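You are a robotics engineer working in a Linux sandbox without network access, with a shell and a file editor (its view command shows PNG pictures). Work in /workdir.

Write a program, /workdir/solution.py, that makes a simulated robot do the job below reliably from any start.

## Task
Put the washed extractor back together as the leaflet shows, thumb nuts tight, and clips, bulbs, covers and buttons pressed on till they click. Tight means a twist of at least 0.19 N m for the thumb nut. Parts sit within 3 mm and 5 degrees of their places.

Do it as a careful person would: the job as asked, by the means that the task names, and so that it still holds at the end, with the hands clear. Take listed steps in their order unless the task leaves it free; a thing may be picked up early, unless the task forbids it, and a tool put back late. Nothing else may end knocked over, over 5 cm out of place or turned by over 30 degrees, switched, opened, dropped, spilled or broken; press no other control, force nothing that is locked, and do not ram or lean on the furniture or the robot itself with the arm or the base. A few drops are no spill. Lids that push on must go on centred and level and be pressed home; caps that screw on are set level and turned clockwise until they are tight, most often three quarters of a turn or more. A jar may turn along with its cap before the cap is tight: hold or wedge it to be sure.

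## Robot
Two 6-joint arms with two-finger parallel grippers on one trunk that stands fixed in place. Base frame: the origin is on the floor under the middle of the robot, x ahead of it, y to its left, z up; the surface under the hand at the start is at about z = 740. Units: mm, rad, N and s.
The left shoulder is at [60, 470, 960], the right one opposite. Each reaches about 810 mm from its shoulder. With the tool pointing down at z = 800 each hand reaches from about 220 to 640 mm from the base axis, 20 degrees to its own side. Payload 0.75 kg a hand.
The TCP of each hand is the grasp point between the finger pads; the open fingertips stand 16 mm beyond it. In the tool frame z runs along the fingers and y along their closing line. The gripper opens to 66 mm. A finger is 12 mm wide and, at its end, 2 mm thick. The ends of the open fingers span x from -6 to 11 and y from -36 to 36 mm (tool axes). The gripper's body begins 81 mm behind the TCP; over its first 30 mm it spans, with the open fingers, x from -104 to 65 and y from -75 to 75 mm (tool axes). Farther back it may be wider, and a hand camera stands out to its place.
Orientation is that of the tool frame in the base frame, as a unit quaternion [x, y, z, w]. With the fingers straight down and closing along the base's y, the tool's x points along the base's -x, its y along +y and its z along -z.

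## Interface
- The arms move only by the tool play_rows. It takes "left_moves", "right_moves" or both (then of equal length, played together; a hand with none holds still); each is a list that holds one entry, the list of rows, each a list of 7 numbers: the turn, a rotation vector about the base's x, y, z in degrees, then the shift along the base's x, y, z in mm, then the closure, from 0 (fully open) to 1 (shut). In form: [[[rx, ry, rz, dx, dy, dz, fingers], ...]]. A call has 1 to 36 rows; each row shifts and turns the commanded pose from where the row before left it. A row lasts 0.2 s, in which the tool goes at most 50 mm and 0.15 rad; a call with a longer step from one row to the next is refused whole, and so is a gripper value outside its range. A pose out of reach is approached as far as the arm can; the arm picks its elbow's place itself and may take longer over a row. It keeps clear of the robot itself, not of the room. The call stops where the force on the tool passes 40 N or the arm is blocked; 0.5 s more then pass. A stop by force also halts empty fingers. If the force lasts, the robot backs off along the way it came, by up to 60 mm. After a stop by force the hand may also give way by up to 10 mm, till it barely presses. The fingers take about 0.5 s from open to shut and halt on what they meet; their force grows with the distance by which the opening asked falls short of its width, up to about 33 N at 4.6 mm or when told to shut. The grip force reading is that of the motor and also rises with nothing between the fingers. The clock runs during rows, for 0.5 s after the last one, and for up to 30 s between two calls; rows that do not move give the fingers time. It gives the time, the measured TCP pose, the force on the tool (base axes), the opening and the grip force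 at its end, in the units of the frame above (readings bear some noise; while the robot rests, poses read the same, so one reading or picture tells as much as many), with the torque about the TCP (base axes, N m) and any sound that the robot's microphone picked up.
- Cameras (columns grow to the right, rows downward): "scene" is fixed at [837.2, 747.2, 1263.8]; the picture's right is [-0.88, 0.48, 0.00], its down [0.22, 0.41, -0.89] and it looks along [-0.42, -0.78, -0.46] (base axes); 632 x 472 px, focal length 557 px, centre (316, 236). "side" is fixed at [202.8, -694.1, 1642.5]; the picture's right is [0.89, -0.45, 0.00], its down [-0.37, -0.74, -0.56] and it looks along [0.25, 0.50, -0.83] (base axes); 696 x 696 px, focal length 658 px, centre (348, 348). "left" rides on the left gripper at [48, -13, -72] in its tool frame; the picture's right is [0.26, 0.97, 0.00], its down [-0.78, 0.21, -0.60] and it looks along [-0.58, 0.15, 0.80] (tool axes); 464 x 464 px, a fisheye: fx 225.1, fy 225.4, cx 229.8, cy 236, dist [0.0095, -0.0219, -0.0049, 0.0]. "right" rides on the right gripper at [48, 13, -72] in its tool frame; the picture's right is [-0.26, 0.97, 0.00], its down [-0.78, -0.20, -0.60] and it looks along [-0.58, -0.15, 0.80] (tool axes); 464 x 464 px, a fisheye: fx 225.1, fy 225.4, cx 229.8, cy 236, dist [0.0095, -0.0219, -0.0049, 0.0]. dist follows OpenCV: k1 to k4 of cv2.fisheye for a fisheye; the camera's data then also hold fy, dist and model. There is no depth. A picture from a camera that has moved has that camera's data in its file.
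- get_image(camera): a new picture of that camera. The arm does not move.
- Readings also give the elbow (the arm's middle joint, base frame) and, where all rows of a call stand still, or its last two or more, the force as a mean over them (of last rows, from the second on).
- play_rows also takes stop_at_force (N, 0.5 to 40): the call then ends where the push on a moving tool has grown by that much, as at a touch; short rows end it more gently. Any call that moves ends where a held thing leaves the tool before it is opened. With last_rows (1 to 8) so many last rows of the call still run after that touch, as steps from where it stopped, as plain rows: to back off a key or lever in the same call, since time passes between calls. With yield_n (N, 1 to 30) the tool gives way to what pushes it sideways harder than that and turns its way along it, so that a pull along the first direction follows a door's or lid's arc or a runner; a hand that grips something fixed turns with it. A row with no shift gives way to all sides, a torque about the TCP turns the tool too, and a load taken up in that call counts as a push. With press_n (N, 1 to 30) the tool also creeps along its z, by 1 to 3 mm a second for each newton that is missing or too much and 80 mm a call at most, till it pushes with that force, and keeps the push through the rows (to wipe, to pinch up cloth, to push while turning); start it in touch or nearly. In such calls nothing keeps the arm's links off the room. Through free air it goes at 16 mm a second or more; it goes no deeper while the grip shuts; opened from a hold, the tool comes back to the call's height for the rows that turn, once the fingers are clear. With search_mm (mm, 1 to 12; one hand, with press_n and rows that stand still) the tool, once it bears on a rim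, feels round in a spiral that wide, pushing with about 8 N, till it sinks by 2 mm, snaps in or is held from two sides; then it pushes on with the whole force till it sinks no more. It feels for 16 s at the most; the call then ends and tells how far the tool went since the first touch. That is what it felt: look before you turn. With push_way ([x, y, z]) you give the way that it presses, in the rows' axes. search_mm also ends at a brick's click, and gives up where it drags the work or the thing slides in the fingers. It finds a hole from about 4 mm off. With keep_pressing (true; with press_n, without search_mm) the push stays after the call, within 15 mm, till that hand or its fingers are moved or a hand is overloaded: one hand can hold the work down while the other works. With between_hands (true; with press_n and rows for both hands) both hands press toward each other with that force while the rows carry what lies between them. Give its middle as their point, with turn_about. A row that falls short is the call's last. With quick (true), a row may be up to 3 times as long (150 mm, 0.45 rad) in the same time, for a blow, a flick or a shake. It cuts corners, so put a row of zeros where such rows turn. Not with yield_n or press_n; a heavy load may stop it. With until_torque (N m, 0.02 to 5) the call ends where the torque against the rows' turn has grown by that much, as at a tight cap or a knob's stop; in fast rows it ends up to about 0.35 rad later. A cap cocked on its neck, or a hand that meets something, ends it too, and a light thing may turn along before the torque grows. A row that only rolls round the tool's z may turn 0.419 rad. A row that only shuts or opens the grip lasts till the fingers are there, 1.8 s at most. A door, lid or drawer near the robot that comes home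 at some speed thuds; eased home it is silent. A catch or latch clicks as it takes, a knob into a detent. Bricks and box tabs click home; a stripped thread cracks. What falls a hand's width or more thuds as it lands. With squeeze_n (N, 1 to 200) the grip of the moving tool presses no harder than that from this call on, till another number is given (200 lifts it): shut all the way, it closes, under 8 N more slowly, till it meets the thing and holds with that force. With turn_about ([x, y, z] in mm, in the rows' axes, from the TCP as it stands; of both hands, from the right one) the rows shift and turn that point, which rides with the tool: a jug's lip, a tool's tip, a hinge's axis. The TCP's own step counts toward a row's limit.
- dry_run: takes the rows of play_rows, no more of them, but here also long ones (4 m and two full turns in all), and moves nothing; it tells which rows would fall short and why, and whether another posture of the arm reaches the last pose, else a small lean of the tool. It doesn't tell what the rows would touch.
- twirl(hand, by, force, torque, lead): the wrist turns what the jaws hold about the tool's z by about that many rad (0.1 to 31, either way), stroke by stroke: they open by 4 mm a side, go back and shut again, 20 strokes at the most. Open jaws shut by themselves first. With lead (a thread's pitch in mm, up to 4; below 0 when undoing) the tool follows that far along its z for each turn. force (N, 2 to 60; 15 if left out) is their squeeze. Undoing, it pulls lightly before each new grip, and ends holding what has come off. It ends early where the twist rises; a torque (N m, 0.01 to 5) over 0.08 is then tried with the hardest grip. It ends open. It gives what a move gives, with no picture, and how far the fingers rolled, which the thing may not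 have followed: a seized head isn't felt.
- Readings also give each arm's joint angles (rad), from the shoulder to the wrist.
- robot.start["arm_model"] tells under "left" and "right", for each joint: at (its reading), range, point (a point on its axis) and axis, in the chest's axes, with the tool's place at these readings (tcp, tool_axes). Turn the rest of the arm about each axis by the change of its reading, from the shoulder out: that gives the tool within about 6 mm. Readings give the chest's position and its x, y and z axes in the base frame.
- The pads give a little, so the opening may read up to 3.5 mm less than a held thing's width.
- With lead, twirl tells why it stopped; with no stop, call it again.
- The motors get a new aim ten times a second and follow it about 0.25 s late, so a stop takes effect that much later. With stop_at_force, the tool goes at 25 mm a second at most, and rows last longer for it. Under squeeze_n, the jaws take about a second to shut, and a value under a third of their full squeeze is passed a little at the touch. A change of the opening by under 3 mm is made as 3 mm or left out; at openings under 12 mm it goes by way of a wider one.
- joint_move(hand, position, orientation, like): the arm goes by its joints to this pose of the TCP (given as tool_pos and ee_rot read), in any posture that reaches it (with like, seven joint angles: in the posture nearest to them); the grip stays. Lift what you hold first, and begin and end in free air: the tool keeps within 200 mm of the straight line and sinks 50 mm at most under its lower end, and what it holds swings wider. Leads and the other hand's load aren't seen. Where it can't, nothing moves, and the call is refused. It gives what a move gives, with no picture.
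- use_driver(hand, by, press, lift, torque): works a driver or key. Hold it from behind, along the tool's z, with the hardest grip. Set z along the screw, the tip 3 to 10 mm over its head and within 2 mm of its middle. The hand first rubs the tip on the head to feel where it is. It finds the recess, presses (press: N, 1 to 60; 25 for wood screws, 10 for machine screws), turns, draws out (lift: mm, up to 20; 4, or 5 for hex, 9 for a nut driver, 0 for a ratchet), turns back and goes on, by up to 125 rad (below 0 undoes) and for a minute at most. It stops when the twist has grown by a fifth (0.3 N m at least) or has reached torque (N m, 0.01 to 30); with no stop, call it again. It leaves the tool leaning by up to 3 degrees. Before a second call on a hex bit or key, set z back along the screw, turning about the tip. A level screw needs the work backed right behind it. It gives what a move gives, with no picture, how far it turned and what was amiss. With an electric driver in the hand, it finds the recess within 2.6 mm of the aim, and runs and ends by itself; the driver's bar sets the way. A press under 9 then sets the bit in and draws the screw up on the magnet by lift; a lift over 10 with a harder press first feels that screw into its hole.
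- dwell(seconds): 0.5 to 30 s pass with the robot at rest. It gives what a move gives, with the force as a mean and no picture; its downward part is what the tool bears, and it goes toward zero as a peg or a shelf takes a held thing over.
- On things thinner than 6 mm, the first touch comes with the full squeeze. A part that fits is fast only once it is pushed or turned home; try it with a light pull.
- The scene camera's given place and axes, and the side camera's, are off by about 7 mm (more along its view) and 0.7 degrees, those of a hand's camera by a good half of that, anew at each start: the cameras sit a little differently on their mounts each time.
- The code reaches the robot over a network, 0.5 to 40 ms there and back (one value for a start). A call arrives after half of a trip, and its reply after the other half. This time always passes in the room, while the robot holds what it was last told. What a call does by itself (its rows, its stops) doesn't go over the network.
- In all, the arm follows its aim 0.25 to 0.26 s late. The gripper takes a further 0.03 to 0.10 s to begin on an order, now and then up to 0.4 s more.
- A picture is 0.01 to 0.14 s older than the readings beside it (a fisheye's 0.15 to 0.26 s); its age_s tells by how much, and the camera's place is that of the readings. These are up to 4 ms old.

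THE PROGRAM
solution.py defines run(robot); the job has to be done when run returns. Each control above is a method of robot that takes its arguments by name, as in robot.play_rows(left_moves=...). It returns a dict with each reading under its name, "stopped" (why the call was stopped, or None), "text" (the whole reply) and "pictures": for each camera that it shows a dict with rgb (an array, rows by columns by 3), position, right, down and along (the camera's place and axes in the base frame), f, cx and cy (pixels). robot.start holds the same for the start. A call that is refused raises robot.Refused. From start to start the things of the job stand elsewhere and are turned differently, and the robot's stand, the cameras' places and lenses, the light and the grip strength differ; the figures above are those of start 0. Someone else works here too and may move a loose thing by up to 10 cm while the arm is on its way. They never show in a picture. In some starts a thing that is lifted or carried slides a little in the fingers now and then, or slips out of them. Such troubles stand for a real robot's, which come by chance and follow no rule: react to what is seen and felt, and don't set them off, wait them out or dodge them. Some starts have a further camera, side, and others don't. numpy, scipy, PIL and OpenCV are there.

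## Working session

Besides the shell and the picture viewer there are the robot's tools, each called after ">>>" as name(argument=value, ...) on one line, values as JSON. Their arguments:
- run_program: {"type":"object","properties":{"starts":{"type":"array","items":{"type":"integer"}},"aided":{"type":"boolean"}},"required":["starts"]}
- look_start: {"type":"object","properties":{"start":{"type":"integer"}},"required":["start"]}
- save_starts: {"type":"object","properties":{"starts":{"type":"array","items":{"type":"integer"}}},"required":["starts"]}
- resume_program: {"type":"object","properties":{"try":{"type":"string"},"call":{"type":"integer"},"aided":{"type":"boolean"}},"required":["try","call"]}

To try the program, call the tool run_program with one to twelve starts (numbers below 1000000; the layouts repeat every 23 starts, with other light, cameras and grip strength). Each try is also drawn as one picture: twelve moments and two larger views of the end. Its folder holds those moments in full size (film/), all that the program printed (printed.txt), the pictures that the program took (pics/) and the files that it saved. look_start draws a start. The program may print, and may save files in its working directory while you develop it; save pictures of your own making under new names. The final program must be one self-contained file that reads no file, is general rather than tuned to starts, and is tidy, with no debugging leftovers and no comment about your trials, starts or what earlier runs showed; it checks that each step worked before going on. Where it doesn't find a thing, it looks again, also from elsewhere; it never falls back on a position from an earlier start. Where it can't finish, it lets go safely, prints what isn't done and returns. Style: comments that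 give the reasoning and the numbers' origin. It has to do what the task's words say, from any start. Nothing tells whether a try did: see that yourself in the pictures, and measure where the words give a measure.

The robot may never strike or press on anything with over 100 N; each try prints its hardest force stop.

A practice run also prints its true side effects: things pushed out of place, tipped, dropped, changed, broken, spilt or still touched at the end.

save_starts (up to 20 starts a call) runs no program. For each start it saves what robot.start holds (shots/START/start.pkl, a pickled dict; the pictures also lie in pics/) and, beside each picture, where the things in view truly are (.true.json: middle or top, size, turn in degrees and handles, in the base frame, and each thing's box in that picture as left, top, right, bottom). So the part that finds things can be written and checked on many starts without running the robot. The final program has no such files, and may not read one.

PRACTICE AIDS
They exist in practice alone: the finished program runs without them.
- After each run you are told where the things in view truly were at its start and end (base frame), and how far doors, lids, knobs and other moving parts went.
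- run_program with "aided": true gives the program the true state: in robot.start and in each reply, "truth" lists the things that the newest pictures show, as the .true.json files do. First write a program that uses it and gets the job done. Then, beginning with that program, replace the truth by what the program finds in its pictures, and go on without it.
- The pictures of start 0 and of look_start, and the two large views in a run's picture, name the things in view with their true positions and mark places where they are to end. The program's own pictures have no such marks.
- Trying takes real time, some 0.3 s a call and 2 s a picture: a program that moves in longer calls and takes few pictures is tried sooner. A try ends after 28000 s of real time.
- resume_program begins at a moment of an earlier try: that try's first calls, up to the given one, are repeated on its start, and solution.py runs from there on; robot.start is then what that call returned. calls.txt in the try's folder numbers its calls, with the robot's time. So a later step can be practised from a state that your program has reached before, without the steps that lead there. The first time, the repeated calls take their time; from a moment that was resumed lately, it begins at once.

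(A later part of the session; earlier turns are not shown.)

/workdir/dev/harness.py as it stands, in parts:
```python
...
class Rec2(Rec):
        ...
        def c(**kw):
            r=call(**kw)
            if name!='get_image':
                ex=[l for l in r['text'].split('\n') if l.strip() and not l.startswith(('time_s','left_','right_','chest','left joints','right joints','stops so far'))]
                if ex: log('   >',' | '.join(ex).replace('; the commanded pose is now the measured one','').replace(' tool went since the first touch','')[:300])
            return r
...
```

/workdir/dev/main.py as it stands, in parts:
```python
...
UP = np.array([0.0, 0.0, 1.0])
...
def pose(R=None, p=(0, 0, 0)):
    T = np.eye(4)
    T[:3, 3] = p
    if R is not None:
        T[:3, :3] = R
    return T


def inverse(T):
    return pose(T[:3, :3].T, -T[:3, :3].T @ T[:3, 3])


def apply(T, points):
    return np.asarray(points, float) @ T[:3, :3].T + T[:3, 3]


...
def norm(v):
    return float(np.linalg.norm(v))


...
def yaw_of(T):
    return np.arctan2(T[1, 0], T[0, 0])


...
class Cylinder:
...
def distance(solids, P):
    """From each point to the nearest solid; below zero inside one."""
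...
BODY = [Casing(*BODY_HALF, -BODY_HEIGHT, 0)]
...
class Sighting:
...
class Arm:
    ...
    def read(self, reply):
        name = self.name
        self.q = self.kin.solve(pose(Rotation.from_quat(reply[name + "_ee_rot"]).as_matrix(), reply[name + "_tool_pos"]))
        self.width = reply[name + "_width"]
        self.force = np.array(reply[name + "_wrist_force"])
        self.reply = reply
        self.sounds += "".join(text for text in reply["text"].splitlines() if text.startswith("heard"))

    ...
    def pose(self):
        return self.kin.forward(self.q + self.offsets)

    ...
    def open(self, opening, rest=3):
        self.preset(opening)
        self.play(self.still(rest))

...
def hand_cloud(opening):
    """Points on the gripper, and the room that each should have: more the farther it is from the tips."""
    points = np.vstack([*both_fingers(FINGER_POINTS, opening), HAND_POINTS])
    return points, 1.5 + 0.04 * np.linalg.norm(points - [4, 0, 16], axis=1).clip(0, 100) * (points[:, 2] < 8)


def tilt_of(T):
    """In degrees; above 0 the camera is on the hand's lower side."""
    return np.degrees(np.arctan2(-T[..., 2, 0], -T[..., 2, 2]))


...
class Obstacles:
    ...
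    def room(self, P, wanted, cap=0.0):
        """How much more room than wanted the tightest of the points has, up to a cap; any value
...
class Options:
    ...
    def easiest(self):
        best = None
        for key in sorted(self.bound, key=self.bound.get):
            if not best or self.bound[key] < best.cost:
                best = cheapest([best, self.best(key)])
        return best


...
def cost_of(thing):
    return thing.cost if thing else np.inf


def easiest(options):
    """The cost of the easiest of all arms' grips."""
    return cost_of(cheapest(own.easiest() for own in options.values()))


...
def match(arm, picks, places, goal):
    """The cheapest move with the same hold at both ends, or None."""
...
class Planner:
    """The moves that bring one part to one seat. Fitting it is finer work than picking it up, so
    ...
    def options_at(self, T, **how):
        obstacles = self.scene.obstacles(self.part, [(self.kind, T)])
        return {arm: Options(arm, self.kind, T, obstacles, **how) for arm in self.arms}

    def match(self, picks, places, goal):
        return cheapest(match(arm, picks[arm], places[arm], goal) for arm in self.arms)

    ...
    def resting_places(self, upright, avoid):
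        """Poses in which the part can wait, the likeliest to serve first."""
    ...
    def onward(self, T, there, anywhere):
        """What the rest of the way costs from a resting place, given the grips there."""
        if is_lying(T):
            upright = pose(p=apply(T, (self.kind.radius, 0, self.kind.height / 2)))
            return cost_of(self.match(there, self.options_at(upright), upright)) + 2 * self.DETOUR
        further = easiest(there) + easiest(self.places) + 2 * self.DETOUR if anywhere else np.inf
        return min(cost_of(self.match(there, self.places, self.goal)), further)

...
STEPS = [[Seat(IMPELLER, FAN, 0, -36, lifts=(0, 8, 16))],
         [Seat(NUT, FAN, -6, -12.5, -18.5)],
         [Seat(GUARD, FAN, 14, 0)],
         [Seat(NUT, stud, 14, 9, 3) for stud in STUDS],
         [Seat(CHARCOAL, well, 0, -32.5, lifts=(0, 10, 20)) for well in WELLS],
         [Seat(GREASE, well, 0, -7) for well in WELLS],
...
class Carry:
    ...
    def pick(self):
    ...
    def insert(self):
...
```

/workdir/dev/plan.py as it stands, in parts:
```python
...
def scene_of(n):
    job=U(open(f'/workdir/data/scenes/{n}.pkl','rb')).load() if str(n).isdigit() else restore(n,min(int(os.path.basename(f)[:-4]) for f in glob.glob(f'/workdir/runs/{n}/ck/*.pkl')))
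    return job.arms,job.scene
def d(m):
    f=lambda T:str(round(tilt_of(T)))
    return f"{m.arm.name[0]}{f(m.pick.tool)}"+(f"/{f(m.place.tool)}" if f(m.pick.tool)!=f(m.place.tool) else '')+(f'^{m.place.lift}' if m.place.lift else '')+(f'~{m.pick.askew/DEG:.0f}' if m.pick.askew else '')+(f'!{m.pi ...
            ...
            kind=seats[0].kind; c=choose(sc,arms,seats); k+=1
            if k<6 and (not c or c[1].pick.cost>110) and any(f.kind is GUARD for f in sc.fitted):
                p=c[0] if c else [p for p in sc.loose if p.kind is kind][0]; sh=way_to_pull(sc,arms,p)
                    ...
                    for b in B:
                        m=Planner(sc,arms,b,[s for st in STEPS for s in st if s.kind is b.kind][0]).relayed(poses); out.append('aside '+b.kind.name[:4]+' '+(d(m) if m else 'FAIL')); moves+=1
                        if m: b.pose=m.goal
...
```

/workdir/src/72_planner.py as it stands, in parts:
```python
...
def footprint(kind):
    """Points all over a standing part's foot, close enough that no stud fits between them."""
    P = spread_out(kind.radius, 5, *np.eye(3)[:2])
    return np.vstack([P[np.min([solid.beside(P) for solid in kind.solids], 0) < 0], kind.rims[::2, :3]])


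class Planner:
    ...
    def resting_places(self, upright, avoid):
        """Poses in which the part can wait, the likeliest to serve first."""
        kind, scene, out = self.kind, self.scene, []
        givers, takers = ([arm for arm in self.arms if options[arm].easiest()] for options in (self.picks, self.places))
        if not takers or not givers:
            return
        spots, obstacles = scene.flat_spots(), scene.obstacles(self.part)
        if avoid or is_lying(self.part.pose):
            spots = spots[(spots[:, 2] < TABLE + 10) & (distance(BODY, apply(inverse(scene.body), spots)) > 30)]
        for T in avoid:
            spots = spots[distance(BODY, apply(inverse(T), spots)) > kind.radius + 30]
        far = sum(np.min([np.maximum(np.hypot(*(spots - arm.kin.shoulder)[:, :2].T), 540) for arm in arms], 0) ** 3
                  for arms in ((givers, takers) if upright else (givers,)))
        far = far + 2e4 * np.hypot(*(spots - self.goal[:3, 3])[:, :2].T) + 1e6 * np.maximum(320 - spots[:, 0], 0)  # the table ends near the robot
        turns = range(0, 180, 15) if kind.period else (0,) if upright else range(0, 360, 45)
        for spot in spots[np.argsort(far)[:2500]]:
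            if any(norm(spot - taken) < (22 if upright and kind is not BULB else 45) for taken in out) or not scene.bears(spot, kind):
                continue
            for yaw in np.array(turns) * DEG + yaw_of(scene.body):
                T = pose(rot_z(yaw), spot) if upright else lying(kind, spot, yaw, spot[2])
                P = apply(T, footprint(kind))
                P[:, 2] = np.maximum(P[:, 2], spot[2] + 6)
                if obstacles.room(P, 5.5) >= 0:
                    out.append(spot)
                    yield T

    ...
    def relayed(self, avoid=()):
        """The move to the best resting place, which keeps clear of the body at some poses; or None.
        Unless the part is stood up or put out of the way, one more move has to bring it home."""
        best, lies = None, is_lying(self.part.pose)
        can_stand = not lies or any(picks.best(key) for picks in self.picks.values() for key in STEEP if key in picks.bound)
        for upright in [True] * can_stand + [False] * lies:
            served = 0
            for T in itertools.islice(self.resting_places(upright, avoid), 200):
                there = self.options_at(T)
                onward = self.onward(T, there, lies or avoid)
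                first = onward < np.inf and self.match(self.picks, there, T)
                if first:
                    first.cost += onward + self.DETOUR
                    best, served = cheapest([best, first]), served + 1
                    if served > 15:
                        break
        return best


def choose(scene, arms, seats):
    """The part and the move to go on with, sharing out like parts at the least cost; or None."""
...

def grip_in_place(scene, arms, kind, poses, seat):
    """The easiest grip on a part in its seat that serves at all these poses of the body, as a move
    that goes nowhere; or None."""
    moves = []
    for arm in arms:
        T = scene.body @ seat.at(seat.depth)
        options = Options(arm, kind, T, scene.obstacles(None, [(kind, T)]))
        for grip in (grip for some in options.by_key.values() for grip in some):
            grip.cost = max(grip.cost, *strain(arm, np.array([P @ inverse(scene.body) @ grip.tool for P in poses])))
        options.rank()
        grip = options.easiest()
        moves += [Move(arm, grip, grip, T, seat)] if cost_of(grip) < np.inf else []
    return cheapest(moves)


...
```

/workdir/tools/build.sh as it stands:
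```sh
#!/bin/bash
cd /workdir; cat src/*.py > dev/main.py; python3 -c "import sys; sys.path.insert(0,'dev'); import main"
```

```bash
cd /workdir && cat src/20_picture.py dev/rec.py tools/ev.sh dev/sv2.py dev/maps.py
```

```text
# ----------------------------------------------------------------------------------------------
# Shapes. A solid is an upright cylinder or box; an edge sample is a point and a tangent, with the
# top face on the tangent's left.
# ----------------------------------------------------------------------------------------------

def line(a, b, step=4.0):
    a, b = np.array(a, float), np.array(b, float)
    count = max(2, int(norm(b - a) / step))
    share = (np.arange(count)[:, None] + 1) / (count + 1)
    return np.hstack([a + share * (b - a), np.tile((b - a) / norm(b - a), (count, 1))])


def circle(x, y, z, r, step=3.0):
    a = np.linspace(0, 2 * np.pi, max(16, int(2 * np.pi * r / step)), endpoint=False)
    return np.stack([x + r * np.cos(a), y + r * np.sin(a), z + 0 * a, -np.sin(a), np.cos(a), 0 * a], 1)


def rectangle(x, y, z, half_x, half_y, step=4.0):
    corners = [(x + i * half_x, y + j * half_y, z) for i, j in ((-1, -1), (1, -1), (1, 1), (-1, 1))]
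    return np.vstack([line(corners[i - 1], corners[i], step) for i in range(4)])


def hole(edges):
    return edges * [1, 1, 1, -1, -1, -1]


class Cylinder:
    def __init__(self, radius, low, high, x=0.0, y=0.0):
        self.radius, self.low, self.high, self.middle = radius, low, high, np.array([x, y])

    def rim(self, z):
        return circle(*self.middle, z, self.radius, max(2.0, self.radius / 10))

    def uprights(self, eye):
        """Where the side's outline stands as seen from the eye."""
        d = eye[:2] - self.middle
        half = np.arccos(min(self.radius / (norm(d) + 1e-9), 1))
        return [self.middle + self.radius * rot_z(np.arctan2(d[1], d[0]) + s * half)[:2, 0] for s in (-1, 1)]

    def beside(self, P):
        return np.hypot(*(P[:, :2] - self.middle).T) - self.radius

    def crossing(self, P, D):
        """The stretch of each ray P + t D that lies within the outline."""
        p, d = P[:, :2] - self.middle, D[:, :2]
        a, b = (d * d).sum(1) + 1e-12, (p * d).sum(1)
        root = np.sqrt(np.maximum(b * b - a * ((p * p).sum(1) - self.radius ** 2), 0))
        return (-b - root) / a, (-b + root) / a


class Box:
    def __init__(self, half_x, half_y, low, high, x=0.0, y=0.0, corner=0.0):
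        self.half, self.low, self.high, self.middle = np.array([half_x, half_y]), low, high, np.array([x, y])
        self.corner = corner  # the radius of its upright edges

    def rim(self, z):
        edges = rectangle(*self.middle, z, *self.half)
        return edges[self.beside(edges) < 0.2]

    def uprights(self, eye):
        axes = [self.middle + (self.half - self.corner) * (i, j) for i in (-1, 1) for j in (-1, 1)]
        return [u for a in axes for u in Cylinder(self.corner, 0, 0, *a).uprights(eye)] if self.corner else axes

    def beside(self, P):
        d = np.abs(P[:, :2] - self.middle) - self.half + self.corner
        return np.hypot(*np.maximum(d, 0).T) + np.minimum(d.max(1), 0) - self.corner

    def crossing(self, P, D):
        ends = (np.array([-self.half, self.half])[:, None] + self.middle - P[:, :2]) / (D[:, :2] + 1e-9)
        return ends.min(0).max(1), ends.max(0).min(1)


def distance(solids, P):
    """From each point to the nearest solid; below zero inside one."""
    out = np.full(len(P), np.inf)
    for solid in solids:
        a, b = solid.beside(P), np.maximum(solid.low - P[:, 2], P[:, 2] - solid.high)
        out = np.minimum(out, np.hypot(np.maximum(a, 0), np.maximum(b, 0)) + np.minimum(np.maximum(a, b), 0))
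    return out


def hidden(solids, P, eye):
    """Which points have more than a millimetre of solid between them and the eye."""
    D = eye - P
    length, out = np.linalg.norm(D, axis=1), np.zeros(len(P), bool)
    for solid in solids:
        enter, leave = solid.crossing(P, D)
        ends = (np.array([[solid.low], [solid.high]]) - P[:, 2]) / (D[:, 2] + 1e-9)
        inside = np.minimum(np.minimum(leave, ends.max(0)), 1) - np.maximum(np.maximum(enter, ends.min(0)), 0)
        out |= inside * length > 1
    return out


def outline(solids, others, eye):
    """The edge samples that bound some solids as seen from the eye, less those behind others."""
    E = np.vstack([s.rim(z) for s in solids for z in (s.low, s.high)]
                  + [line((*u, s.low), (*u, s.high), 2) for s in solids if s.high - s.low > 4 for u in s.uprights(eye)])
    across = np.cross(eye - E[:, :3], E[:, 3:])
    across /= np.linalg.norm(across, axis=1, keepdims=True) + 1e-9
    left, right = (hidden(solids, 2 * (E[:, :3] + 0.6 * s * across) - eye, eye) for s in (1, -1))
    return np.where(right[:, None], hole(E), E)[(left != right) & ~hidden(others, E[:, :3], eye)]


# ----------------------------------------------------------------------------------------------
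# Pictures and edge fitting
# ----------------------------------------------------------------------------------------------

MESH = "mesh"  # as a tone: the picture's texture


class Picture:
    """A hand camera's fisheye picture. Points are given in the camera's frame."""

    def __init__(self, data):
        self.raw = np.asarray(data["rgb"], np.uint8)
        self.cast = np.ones(3, np.float32)
        self.focal = np.array([data["f"], data.get("fy", data["f"])])
        self.centre = np.array([data["cx"], data["cy"]])
        self.dist = np.array(data["dist"])
        axes = np.array([data["right"], data["down"], data["along"]]).T
        self.pose = self.given = pose(Rotation.from_matrix(axes).as_matrix(), data["position"])
        self.free = self.disc = np.zeros(self.raw.shape[:2], np.uint8)  # free: the lens's disc less the fingers
        cv2.circle(self.disc, tuple(int(c) for c in self.centre), 233, 1, -1)
        self.disc[[0, 1, -2, -1]] = self.disc[:, [0, 1, -2, -1]] = 0

    def logs(self):
        """The logs of the colours, a little blurred; in them a contrast is the same in light and shade."""
        return cv2.GaussianBlur(np.log(self.raw + np.float32(15)), (0, 0), 0.8)

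    def texture(self):
        """High on a mesh, which varies in two directions at once; low on faces and straight edges."""
        both = cv2.GaussianBlur(np.sqrt(cv2.cornerMinEigenVal(self.logs.mean(2), 5, 3).clip(0)), (0, 0), 2.2)
        return 150 * both / (cv2.blur(cv2.dilate(both, np.ones((21, 21))), (9, 9)) + 0.008)

    def pale(self):
        """High for white alone."""
        return np.minimum.reduce(cv2.split(self.raw)).astype(np.float32)

    def _stretch(self, angle):
        a, k = np.minimum(angle * angle, 1.7), self.dist
        return 1 + a * (k[0] + a * (k[1] + a * (k[2] + a * k[3])))

    def project(self, P):
        r = np.hypot(P[..., 0], P[..., 1]) + 1e-9
        angle = np.arctan2(r, P[..., 2])
        return P[..., :2] * (angle * self._stretch(angle) / r)[..., None] * self.focal + self.centre

    def ray(self, uv):
        x = (np.asarray(uv, float) - self.centre) / self.focal
        angle = r = np.hypot(x[..., 0], x[..., 1]) + 1e-9
        for _ in range(6):
            angle = r / self._stretch(angle)
        return np.concatenate([x * (np.sin(angle) / r)[..., None], np.cos(angle)[..., None]], -1)

    @staticmethod
    def sample(image, uv):
        """The image's values at a list or a grid of pixels."""
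        if not uv.size:
            return np.zeros(uv.shape[:-1] + image.shape[2:], image.dtype)
        if uv.ndim == 2:  # OpenCV takes rows of limited length
            return np.concatenate([Picture.sample(image, uv[None, i:i + 30000])[0] for i in range(0, len(uv), 30000)])
        return cv2.remap(image, uv.astype(np.float32), None, cv2.INTER_LINEAR)

    def pixels(self, points):
        """The pixels of points in the base frame."""
        return self.project(apply(inverse(self.pose), points))

    def unhidden(self, points, things):
        """Which points lie clear of the things, each its solids and its pose."""
        shown = np.ones(len(points), bool)
        for solids, T in things:
            back = inverse(T)
            shown &= ~hidden(solids, apply(back, points), apply(back, self.pose[:3, 3]))
        return shown

    def sees(self, points, things=()):
        """Which points lie clear of the fingers too."""
        return (self.sample(self.free, self.pixels(points)) > 0) & self.unhidden(points, things)

    def strengths(self, T, edges, shifts, tone, contrast):
        """For each shift of a thing at T and each of its edge samples: how much of its contrast
        the picture has there (0 to 1), and whether the fingers leave it in view."""
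        P = apply(T, edges[:, :3])
        along = self.pixels(P + 0.1 * edges[:, 3:] @ T[:3, :3].T) - self.pixels(P)
        across = 1.8 * along[:, ::-1] * [1, -1] / (np.linalg.norm(along, axis=1, keepdims=True) + 1e-9)
        uv, image = self.pixels(P + shifts[:, None]), self.texture if tone is MESH else self.logs
        step = self.sample(image, uv + across) - self.sample(image, uv - across)
        if tone is MESH:
            strength = step / 25
        else:
            strength = np.linalg.norm(step, axis=2) / 0.3 if tone is None else step @ np.float32(tone) / min(0.7 * contrast, 0.4)
        return strength.clip(0, 1), self.sample(self.free, uv)

    def offsets(self, T, edges, reach, tone):
        """For each edge sample of a thing at T (base frame): how far along its normal the picture
        has an edge (px), how steep that is, and how the offset changes with a small motion of the
        thing in its own axes. With a tone (a mix of the colours, or an image) only a rise of it
        toward the face counts, without one any change of colour."""
        M = inverse(self.pose) @ T
        P = apply(M, edges[:, :3])
        uv = self.project(P)
        slopes = np.stack([self.project(P + 0.01 * axis) - uv for axis in M[:3, :3].T], 1) * 100
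        along = (slopes * edges[:, 3:, None]).sum(1)
        along /= np.linalg.norm(along, axis=1, keepdims=True) + 1e-9
        normal = along[:, ::-1] * [1, -1]
        steps = np.arange(-reach - 1, reach + 1.01, 0.5)
        grid = uv[:, None] + steps[:, None] * normal[:, None]
        image = tone if isinstance(tone, np.ndarray) else self.texture if tone is MESH else self.raw
        profile = sum(self.sample(image, grid + k * along[:, None]).astype(np.float32) for k in (-0.8, 0, 0.8)) / 3
        if isinstance(tone, tuple):
            profile = profile @ (tone / self.cast)
        rise, at = (profile[:, 3:] - profile[:, :-3]) / 1.5, (steps[3:] + steps[:-3]) / 2
        if rise.ndim == 3:
            rise = np.linalg.norm(rise, axis=2)
        peak = (rise[:, 1:-1] >= rise[:, :-2]) & (rise[:, 1:-1] > rise[:, 2:])
        merit = peak * np.maximum(rise[:, 1:-1], 0) * np.exp(-(at[1:-1] / reach) ** 2)
        best, row = merit.argmax(1) + 1, np.arange(len(uv))
        a, b, c = rise[row, best - 1], rise[row, best], rise[row, best + 1]
        offset = at[best] + np.clip(0.25 * (a - c) / np.minimum(a - 2 * b + c, -1e-6), -0.5, 0.5)
        shift = (slopes * normal[:, None]).sum(2)
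        sharp = 0.45 if tone is MESH else 1  # a mesh's border is ragged
        return sharp * offset, b * (merit.max(1) > 0), sharp * np.hstack([shift, np.cross(edges[:, :3], shift)])


class Fit:
    """A thing's pose refined on the edges of a picture, looked for within so many pixels, round
    after round. `edges(T)` gives them, as pairs of samples and the tone that shows them. The prior
    is a pose and its spread along and about the given axes. Blur and shading make a thing look a
    little larger or smaller (`bleed`, in px, give or take `doubt`), which says nothing of its distance."""

    def __init__(self, picture, T, edges, reaches, prior, spread, axes=np.eye(3), bleed=0.0, doubt=0.01):
        own = np.eye(7) / np.r_[spread, doubt][:, None]
        own[:6, :6] = own[:6, :6] @ np.kron(np.eye(2), axes.T @ T[:3, :3])
        stiffness = information = own.T @ own
        self.pose, self.support, self.count = T, 0.0, 0
        for reach in reaches:
            groups = [(samples[picture.sees(apply(self.pose, samples[:, :3]))], tone) for samples, tone in edges(self.pose)]
            seen = [picture.offsets(self.pose, samples, reach, tone) for samples, tone in groups if len(samples)]
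            if not seen:
                break
            offset, slope, J = (np.concatenate(x) for x in zip(*seen))
            offset, J = offset + bleed, np.c_[J, np.ones(len(J))]
            trust, pull, x = np.clip((slope - 2.5) / 10, 0, 1), np.r_[gap(self.pose, prior), 0], np.zeros(7)  # grain stays under 2.5
            for share in (1, 0.5, 0.3, 0.2):  # outliers lose their say step by step
                weight = 2 * trust / (1 + ((offset - J @ x) / max(reach * share, 0.6)) ** 2) ** 2
                information = J.T @ (J * weight[:, None]) + stiffness
                x = np.linalg.solve(information, J.T @ (weight * offset) + stiffness @ pull)
            self.pose = self.pose @ small(x[:6])
            agree = np.minimum(4 * trust, 1) * (np.abs(offset - J @ x) < 0.9)
            self.support, self.count = float(agree.mean()), len(offset)
        self.information = information[:6, :6]

import pickle,time,numpy as np
class Rec:
    """logging proxy: replies (without pixels) go to log.pkl, one pickle per call"""
    def __init__(s,robot,echo=False):
        s.r=robot; s.start=robot.start; s.Refused=robot.Refused; s.f=open('log.pkl','wb'); s.n=0; s.echo=echo; s.truth=robot.start.get('truth'); s.t=0; s.tag=''
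        pickle.dump(('start',{},robot.start,''),s.f)
    def __getattr__(s,name):
        def call(**kw):
            r=getattr(s.r,name)(**kw); s.n+=1; s.t=r.get('time_s',s.t)
            if r.get('truth'): s.truth=r['truth']
            pickle.dump((name,kw,{k:v for k,v in r.items() if k!="text" or name!="get_image"},s.tag),s.f); s.f.flush()
            if name!='get_image':
                ex=[l for l in r['text'].split('\n') if not l.startswith(('time_s','left_','right_','chest','left joints','right joints'))]
                if ex and s.echo: print(f'   [{s.n} {name} t={s.t}]',' | '.join(ex))
            return r
        return call
def load(d):
    f=open(f'/workdir/runs/{d}/log.pkl','rb'); o=[]
    while True:
        try: o.append(pickle.load(f))
        except EOFError: return o
class Replay:
    """gives the logged replies in order, whatever is asked"""
    def __init__(s,run):
        s.L=load(run); s.start=s.L[0][2]; s.i=0; s.Refused=RuntimeError; s.tag=''
    def __getattr__(s,name):
        def call(**kw):
            s.i+=1
            while s.L[s.i][0]!=name: s.i+=1
            return s.L[s.i][2]
        return call
    def things(s):
        out={}
        for n,kw,r,t in s.L[:s.i+1]:
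            for t in r.get('truth') or []: out[(t['name'],tuple(t['centre']))]=t
        return list(out.values())
#!/bin/bash
# ev.sh RUN from to : compact notes between call numbers
awk -v a=$2 -v b=$3 '$1+0>=a && $1+0<=b && $1 ~ /^[0-9]+$/' /workdir/runs/$1/notes.txt | grep -v -e checkpoint | sed 's/stopped in row \([0-9]*\) ([a-z]* hand): it sank.*/sank/; s/ force=.*//; s/-0\.0\b/0/g; s/\.0\b//g; s/  */ /g; s/ thumb / /; s/ filter//' | cut -d' ' -f1,3- | awk '{ if ($3=="lower") {printf "%s", (l? "":$1" lower") substr($0,index($0,"at=")+3); l=1} else {if(l) print ""; l=0; print substr($0,1,200)} }'
"""survey pictures of a full run, with the true things and the run's first scene"""
import sys; sys.path.insert(0,'/workdir/dev')
from harness import *
from calib import Fake
from truth import truth
NAME={'impeller':'fan impeller','guard':'fan guard','clip':'filter clip','bulb':'plug-in bulb'}
def survey2(run):
    if run.startswith('007'):
        import sv; return sv.survey_data(run)
    n=min(int(os.path.basename(f)[:-4]) for f in glob.glob(f'/workdir/runs/{run}/ck/*.pkl')); job=restore(run,n)
    arms={a.name:a for a in job.arms}; f=open(f'/workdir/runs/{run}/log.pkl','rb'); pickle.load(f); pics=[]; T={}
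    for i in range(n):
        name,kw,r,_=pickle.load(f)
        for t in r.get('truth') or []: T[(t['name'],tuple(t['centre']))]=t
        if name=='get_image': a=arms[kw['camera']]; p=a.develop(Picture(r['pictures'][a.name])); p.arm=a; pics.append(p)
        else:
            for a in arms.values(): a.read(r)
    for t in truth(int(run.split('start')[1])%23): T[(t['name'],tuple(t['centre']))]=t
    return arms,pics[-32:],job.scene.body,list(T.values())
import sys; sys.path.insert(0,'/workdir/dev')
from sv2 import *
from mont import mont
for run in sys.argv[1:]:
    arms,pics,body,T=survey2(run); leaf=find_leaflet(pics,body); things=[(BODY,body),(LEAFLET,leaf)]
    f=f"/workdir/data/scenes/{int(run.split('start')[1])%23}.pkl"
    F=U(open(f,'rb')).load().scene.loose if os.path.exists(f) else pool([s for p in pics for s in look_at_all(p,COUNTS,things)],COUNTS); g=Ground(pics,things+[(s.kind.solids,s.pose) for s in F],F)
    n=int(run.split('start')[1])%23
    for s in [s for s in COUNTS if sum(f.kind is s for f in F)<COUNTS[s]]:
        for t in T:
            if t['name']==NAME.get(s.name,s.name) and not any(norm(f.middle[:2]-t['centre'][:2])<20 for f in F): print('added',n,t['name']); F.append(Sighting(s,pose(rot_z(t['yaw']*DEG),[*t['centre'][:2],t['centre'][2]-s.height/2]),1))
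    job=Job.__new__(Job); job.arms=list(arms.values()); job.scene=Scene(body,leaf,g); job.scene.loose=F
    for a in job.arms: a.robot=None; a.reply=None
    os.makedirs('/workdir/data/scenes',exist_ok=True); P(open(f'/workdir/data/scenes/{n}.pkl','wb')).dump(job)
    G=level_grid((180,-760),(860,760),745,1.); best=np.full(G.shape[:2],1e9); im=np.zeros(G.shape,np.uint8)
    for p in pics:
        uv=p.pixels(G); d=G-p.pose[:3,3]; c=np.linalg.norm(d,axis=2)**2/-d[...,2]; c[p.sample(p.free,uv)==0]=1e9; m=c<best; best[m]=c[m]; im[m]=p.sample(p.raw,uv)[m]
    im=im[...,::-1].copy()
    def dots(P,col):
        for u in ((P[:,:2]-[180,-760])).round().astype(int): cv2.circle(im,tuple(u),1,col,-1)
    for s in F: dots(apply(s.pose,s.kind.rims[:,:3]),(0,0,255))
    dots(apply(leaf,line((0,-200,0),(0,200,0),2)[:,:3]),(255,0,255)); dots(apply(body,TOP_EDGES[:,:3]),(0,255,0))
    for Q in g.trays: dots(apply(Q,TRAY.rim(0)[:,:3]),(0,255,255))
    for c in g.stands: dots(circle(*c,14)[:,:3],(255,0,0))
    im=im[::-1].copy(); cv2.putText(im,str(n),(10,60),0,2,(0,0,255),4); cv2.imwrite(f'/workdir/data/scenes/{n}.png',im)
    print(n,len(F),len(g.trays),len(g.stands),end='; ')
```

View /workdir/start0/pics/000_side.png

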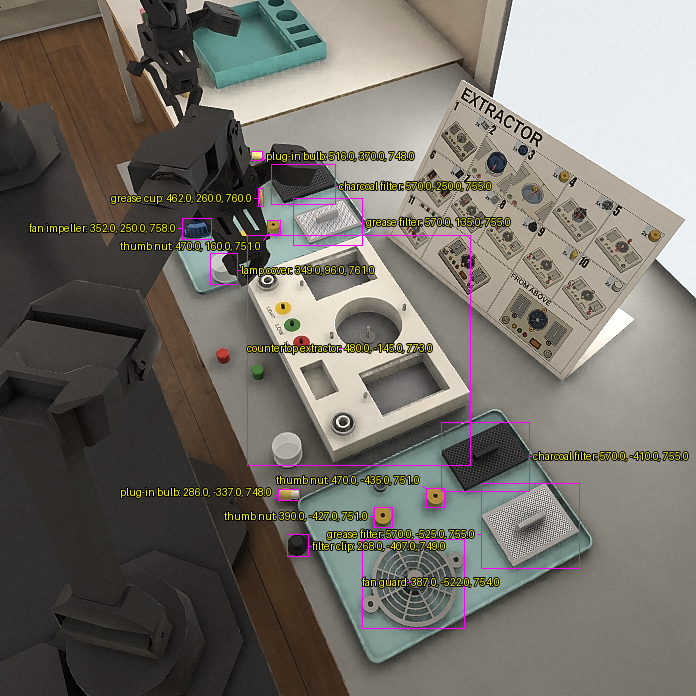

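```bash
cd /workdir && bash tools/build.sh && (python3 dev/plan.py 9 22 2 & python3 dev/plan.py 3 5 14; wait); cat tools/mont.py | head -20
```

```text
3 4s 23: impe l-35^16!117 | bulb r-40/50> | bulb l45/-45>
5 5s 23: impe l-35^16!117 | bulb r45/-45~-15!112> | bulb l-10>L | bulb l45/-45> | grea l-35
9 10s 21: impel FAIL[[408, 252]] | charc FAIL[[626, 254]] | greas FAIL[[627, 139]] | bulb r-40/50~-15> | bulb l45/-45>
14 7s 25: impe l-35^16!117!!298 | bulb l0>L | bulb l45/-45> | PULL[-57, -25] r8 | bulb r27>L | bulb r45/-45> | BACK r8
22 12s 26: impe l36!136!!190>B | char r-35^20 | greas FAIL[[673, 133]] | bulb l45/-45> | PULL[-82, 9] r15 | aside lamp r0 | aside gree r0 | bulb r45/-45> | grea r36 | BACK r15
2 4s 23: impe l36^16!136!!288 | thum r-35 | bulb r45/-45> | bulb l-30/60!127>
import cv2,numpy as np,sys,os
def mont(files,out,cols=3,size=640,crop=None):
    t=[]
    for f in files:
        im=cv2.imread(f) if isinstance(f,str) else f
        if crop: im=im[crop[1]:crop[3],crop[0]:crop[2]]
        im=cv2.resize(im,(size,int(size*im.shape[0]/im.shape[1])),interpolation=cv2.INTER_CUBIC)
        if isinstance(f,str): cv2.putText(im,os.path.basename(f)[:-4],(5,20),0,.6,(0,0,255),2)
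        t.append(im)
    h=max(a.shape[0] for a in t)
    t=[np.pad(a,((0,h-a.shape[0]),(0,0),(0,0))) for a in t]
    while len(t)%cols: t.append(np.zeros_like(t[0]))
    cv2.imwrite(out,np.vstack([np.hstack(t[i:i+cols]) for i in range(0,len(t),cols)]))
if __name__=='__main__':
    mont(sys.argv[4:],sys.argv[1],int(sys.argv[2]),int(sys.argv[3]))
```

View /workdir/data/scenes/9.png

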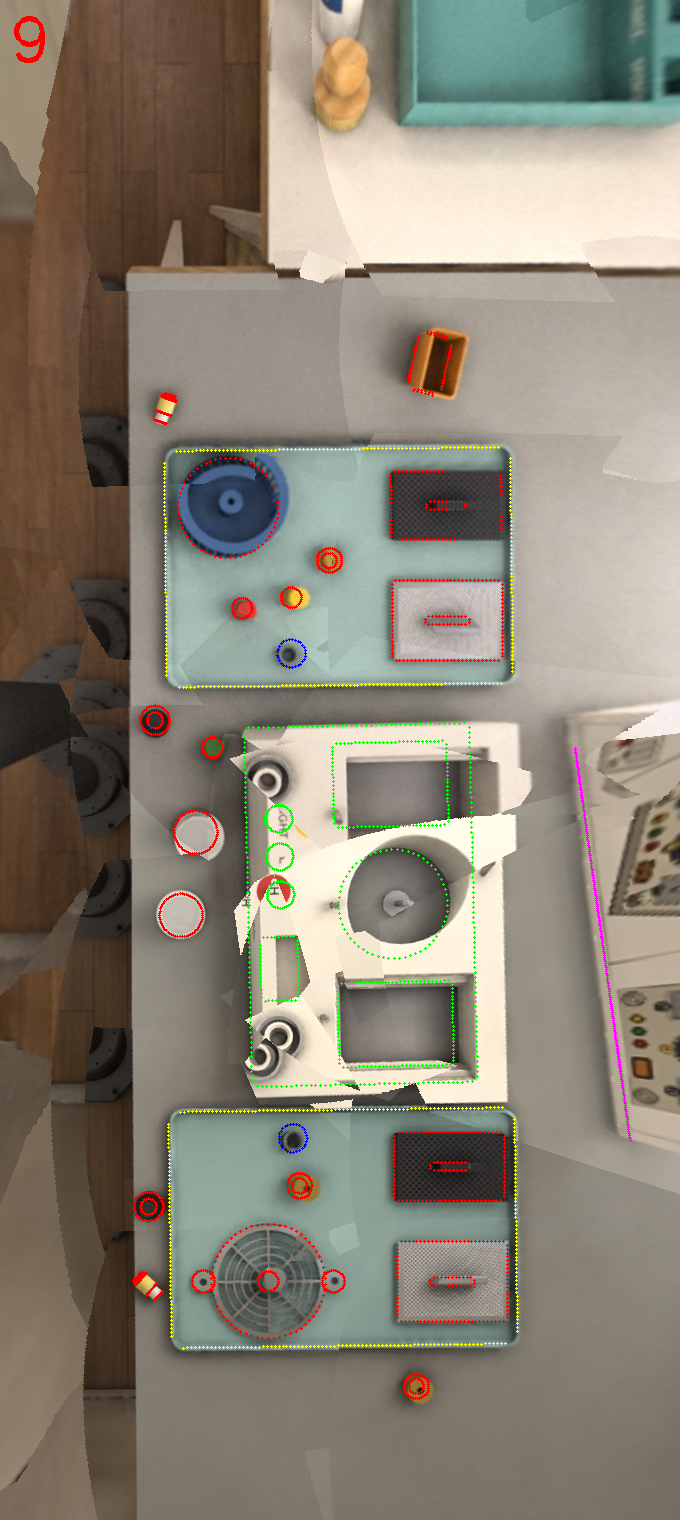

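```bash
cd /workdir && cat > /tmp/p9.py <<'E'
import sys; sys.path.insert(0,'/workdir/dev')
from plan import *
n=sys.argv[1]; kind={'i':IMPELLER,'c':CHARCOAL,'g':GREASE}[sys.argv[2]]
arms,sc=scene_of(n)
for step in STEPS:
    if step[0].kind is kind: break
    for s in step:
        sc.loose.remove([p for p in sc.loose if p.kind is s.kind][0]); sc.fitted.append(Sighting(s.kind,s.at(s.depth),1))
print('body',sc.body[:3,3],yaw_of(sc.body)/DEG)
for p in [p for p in sc.loose if p.kind is kind]:
  for s in step:
    pl=Planner(sc,arms,p,s)
    f=lambda g:g and (round(g.cost),round(tilt_of(g.tool)))
    print(p.pose[:2,3].round(),pl.goal[:2,3].round(),'picks',[f(pl.picks[a].easiest()) for a in arms],'places',[f(pl.places[a].easiest()) for a in arms],'direct',cost_of(pl.direct))
    if cost_of(pl.direct)>200:
      for i,T in enumerate(itertools.islice(pl.resting_places(True,()),int(sys.argv[3]))):
        there=pl.options_at(T); print('   ',T[:3,3].round(),round(yaw_of(T)/DEG),[f(there[a].easiest()) for a in arms],round(min(999,cost_of(pl.match(pl.picks,there,T)))),round(min(999,pl.onward(T,there,False))))
E
python3 /tmp/p9.py 9 i 14; python3 /tmp/p9.py 9 c 10
```

```text
body [ 540.3 -145.4  791.8] -88.69231370843211
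[408. 252.] [ 573. -145.] picks [(17, 0), None] places [None, (47, 15)] direct inf
    [ 340. -240.  740.] -89 [None, (17, 0)] 999 83
    [530. -80. 792.] -89 [None, (33, 15)] 999 80
    [ 370. -240.  740.] -89 [None, (17, 0)] 999 82
    [410. 220. 744.] -89 [(17, 0), None] 33 999
    [ 460. -200.  792.] -89 [None, (17, 0)] 999 78
    [ 350. -260.  740.] -89 [None, (17, 0)] 999 83
    [440. 220. 744.] -89 [(17, 0), None] 33 999
    [420. 240. 744.] -89 [(17, 0), None] 33 999
    [ 480. -210.  792.] -89 [None, (17, 0)] 999 78
    [ 370. -270.  740.] -89 [None, (17, 0)] 999 83
    [450. 240. 744.] -89 [(17, 0), None] 33 999
    [ 350. -290.  740.] -89 [None, (17, 0)] 999 83
    [ 530. -200.  792.] -89 [None, (17, 0)] 999 78
    [600. -60. 792.] -89 [None, (64, -28)] 999 144
body [ 540.3 -145.4  791.8] -88.69231370843211
[ 629. -407.] [570. -25.] picks [None, (25, 8)] places [None, (144, -35)] direct 318.4072794444512
    [ 480. -200.  792.] 31 [None, (20, 0)] 46 200
    [ 460. -190.  792.] 61 [None, (19, 0)] 45 199
    [ 470. -220.  792.] -89 [None, (18, 0)] 43 204
    [ 470. -220.  792.] -74 [None, (17, 0)] 43 321
    [ 470. -220.  792.] -59 [None, (17, 0)] 42 534
    [ 390. -240.  740.] 1 [None, (19, 0)] 44 201
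    [ 360. -220.  740.] -89 [None, (18, 0)] 44 202
    [ 360. -220.  740.] -74 [None, (17, 0)] 43 322
    [ 360. -220.  740.] 76 [None, (19, 0)] 44 201
    [ 370. -250.  740.] -14 [None, (18, 0)] 44 202
[ 629. -407.] [ 575. -265.] picks [None, (25, 8)] places [None, (18, 0)] direct 43.79593822565026
[626. 254.] [570. -25.] picks [(34, 15), None] places [None, (144, -35)] direct inf
    [ 340. -220.  740.] -89 [None, (18, 0)] 999 238
    [ 340. -220.  740.] 61 [None, (19, 0)] 999 236
    [ 340. -220.  740.] 76 [None, (19, 0)] 999 236
    [ 360. -230.  740.] -89 [None, (18, 0)] 999 202
    [ 360. -230.  740.] -74 [None, (17, 0)] 999 322
    [ 360. -230.  740.] -59 [None, (17, 0)] 999 600
    [ 360. -230.  740.] 61 [None, (19, 0)] 999 200
    [ 360. -230.  740.] 76 [None, (19, 0)] 999 201
    [410. 210. 744.] -89 [(18, 0), None] 64 999
    [ 460. -190.  792.] 61 [None, (19, 0)] 999 199
[626. 254.] [ 575. -265.] picks [(34, 15), None] places [None, (18, 0)] direct inf
    [ 340. -220.  740.] -89 [None, (18, 0)] 999 36
    [ 340. -220.  740.] 61 [None, (19, 0)] 999 37
    [ 340. -220.  740.] 76 [None, (19, 0)] 999 37
    [ 360. -230.  740.] -89 [None, (18, 0)] 999 36
    [ 360. -230.  740.] -74 [None, (17, 0)] 999 36
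    [ 360. -230.  740.] -59 [None, (17, 0)] 999 35
    [ 360. -230.  740.] 61 [None, (19, 0)] 999 37
    [ 360. -230.  740.] 76 [None, (19, 0)] 999 37
    [410. 210. 744.] -89 [(18, 0), None] 64 999
    [ 460. -190.  792.] 61 [None, (19, 0)] 999 37
```

```bash
cd /workdir && python3 - <<'E'
import re
p='src/72_planner.py'; s=open(p).read()
s=s.replace('''        for T in avoid:
            spots = spots[distance(BODY, apply(inverse(T), spots)) > kind.radius + 30]
''','''        for solids, T in avoid:
            spots = spots[distance(solids, apply(inverse(T), spots)) > kind.radius + 30]
''')
s=s.replace('''"""The move to the best resting place, which keeps clear of the body at some poses; or None.
        Unless the part is stood up or put out of the way, one more move has to bring it home."""''','''"""The move to the best resting place, which keeps clear of some things to avoid; or None.
        Unless the part is stood up or put out of the way, one more move has to bring it home."""''')
s=s.replace('''def grip_in_place(''','''def put_aside(scene, arms, part, avoid):
    """The move that takes a part away from some things, or None."""
    seat = min((seat for seats in STEPS for seat in seats if seat.kind is part.kind), key=lambda seat: norm(apply(scene.body, (*seat.place, 0)) - part.middle))
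    return Planner(scene, arms, part, seat).relayed(avoid)


def make_room(scene, arms, seats, limit):
    """A small part and the move that puts it aside, if without such parts in the way these seats
    could be filled for less than the limit; or None."""
    trial = copy.copy(scene)
    trial.loose = [p for p in scene.loose if p.kind is seats[0].kind or p.kind.radius > 25]
    chosen = choose(trial, arms, seats)
    if chosen:
        part, move = chosen
        needed = np.vstack([apply(move.goal, footprint(part.kind))] + [apply(g.tool, hand_cloud(g.opening)[0]) for g in (move.pick, move.place)])
        blockers = [p for p in scene.loose if p not in trial.loose and distance(p.kind.solids, apply(inverse(p.pose), needed)).min() < 10]
        for blocker in blockers if move.cost + Planner.DETOUR * len(blockers) < limit else ():
            aside = put_aside(scene, arms, blocker, [([Cylinder(70, -99, 99)], T) for T in (part.pose, move.goal, move.pick.tool @ pose(p=-100 * UP))])
            if aside:
                return blocker, aside
    return None


def grip_in_place(''')
open(p,'w').write(s)
p='dev/plan.py'; s=open(p).read()
s=s.replace('''            if k<6 and (not c''','''            if not c or c[1].cost>200:
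                r=make_room(sc,arms,seats,cost_of(c and c[1]))
                if r and k<12: out.append(f'room({kind.name[:4]} {cost_of(c and c[1]):.0f}) '+r[0].kind.name[:4]+' '+d(r[1])); r[0].pose=r[1].goal; moves+=1; continue
            if k<6 and (not c''')
s=s.replace("m=Planner(sc,arms,b,[s for st in STEPS for s in st if s.kind is b.kind][0]).relayed(poses)","m=put_aside(sc,arms,b,[(BODY,T) for T in poses])").replace('k>9','k>14')
open(p,'w').write(s)
E
bash tools/build.sh && (python3 dev/plan.py 9 22 2 & python3 dev/plan.py 3 5 14; wait)
```

```text
3 8s 23: impe l-35^16!117 | bulb r-40/50> | bulb l45/-45>
9 14s 29: room(impe inf) clip r0 | room(impe inf) lamp r0 | char r-35^10 | grea r-35 | bulb r-40/50~-15> | bulb l45/-45>
5 9s 23: impe l-35^16!117 | bulb r45/-45~-15!112> | bulb l-10>L | bulb l45/-45> | grea l-35
14 13s 25: impe l-35^16!117!!298 | bulb l0>L | bulb l45/-45> | PULL[-57, -25] r8 | bulb r27>L | bulb r45/-45> | BACK r8
22 22s 26: impe l36!136!!190>B | char r-35^20 | greas FAIL[[673, 133]] | bulb l45/-45> | PULL[-82, 9] r15 | aside lamp r0 | aside gree r0 | bulb r45/-45> | grea r36 | BACK r15
2 9s 25: room(impe 424) clip l0 | thum r-35 | bulb r45/-45> | bulb l-30/60!127>
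```

```bash
cd /workdir && python3 - <<'E'
import cv2,numpy as np
ims=[cv2.resize(cv2.imread(f'data/scenes/{n}.png')[200:1400,40:640],None,fx=.62,fy=.62,interpolation=cv2.INTER_AREA) for n in (3,5,14,22)]
cv2.imwrite('v/m1.png',np.hstack(ims))
E
python3 /tmp/p9.py 22 g 0; python3 /tmp/p9.py 14 i 0;python3 /tmp/p9.py 3 i 0; python3 /tmp/p9.py 22 i 0
```

```text
body [ 544.5 -142.7  791.9] -88.04014727056578
[ 677. -552.] [573. -22.] picks [None, (35, 21)] places [None, (130, -35)] direct 190.22801594896853
[ 677. -552.] [ 581. -262.] picks [None, (35, 21)] places [None, (23, 0)] direct 82.92067368637642
[673. 133.] [573. -22.] picks [(106, 48), None] places [None, (130, -35)] direct inf
[673. 133.] [ 581. -262.] picks [(106, 48), None] places [None, (23, 0)] direct inf
body [472.3 -95.1 793.1] -88.14926642142646
[342. 275.] [505. -94.] picks [(17, 0), None] places [(185, 40), (33, 8)] direct 415.5559608470761
body [467.5 -76.4 791.6] -89.47566695524823
[356. 301.] [500. -76.] picks [(17, 0), None] places [(152, -35), (37, 8)] direct 268.5128705540264
body [ 544.5 -142.7  791.9] -88.04014727056578
[446. 257.] [ 577. -142.] picks [(17, 0), None] places [None, (48, 15)] direct inf
```

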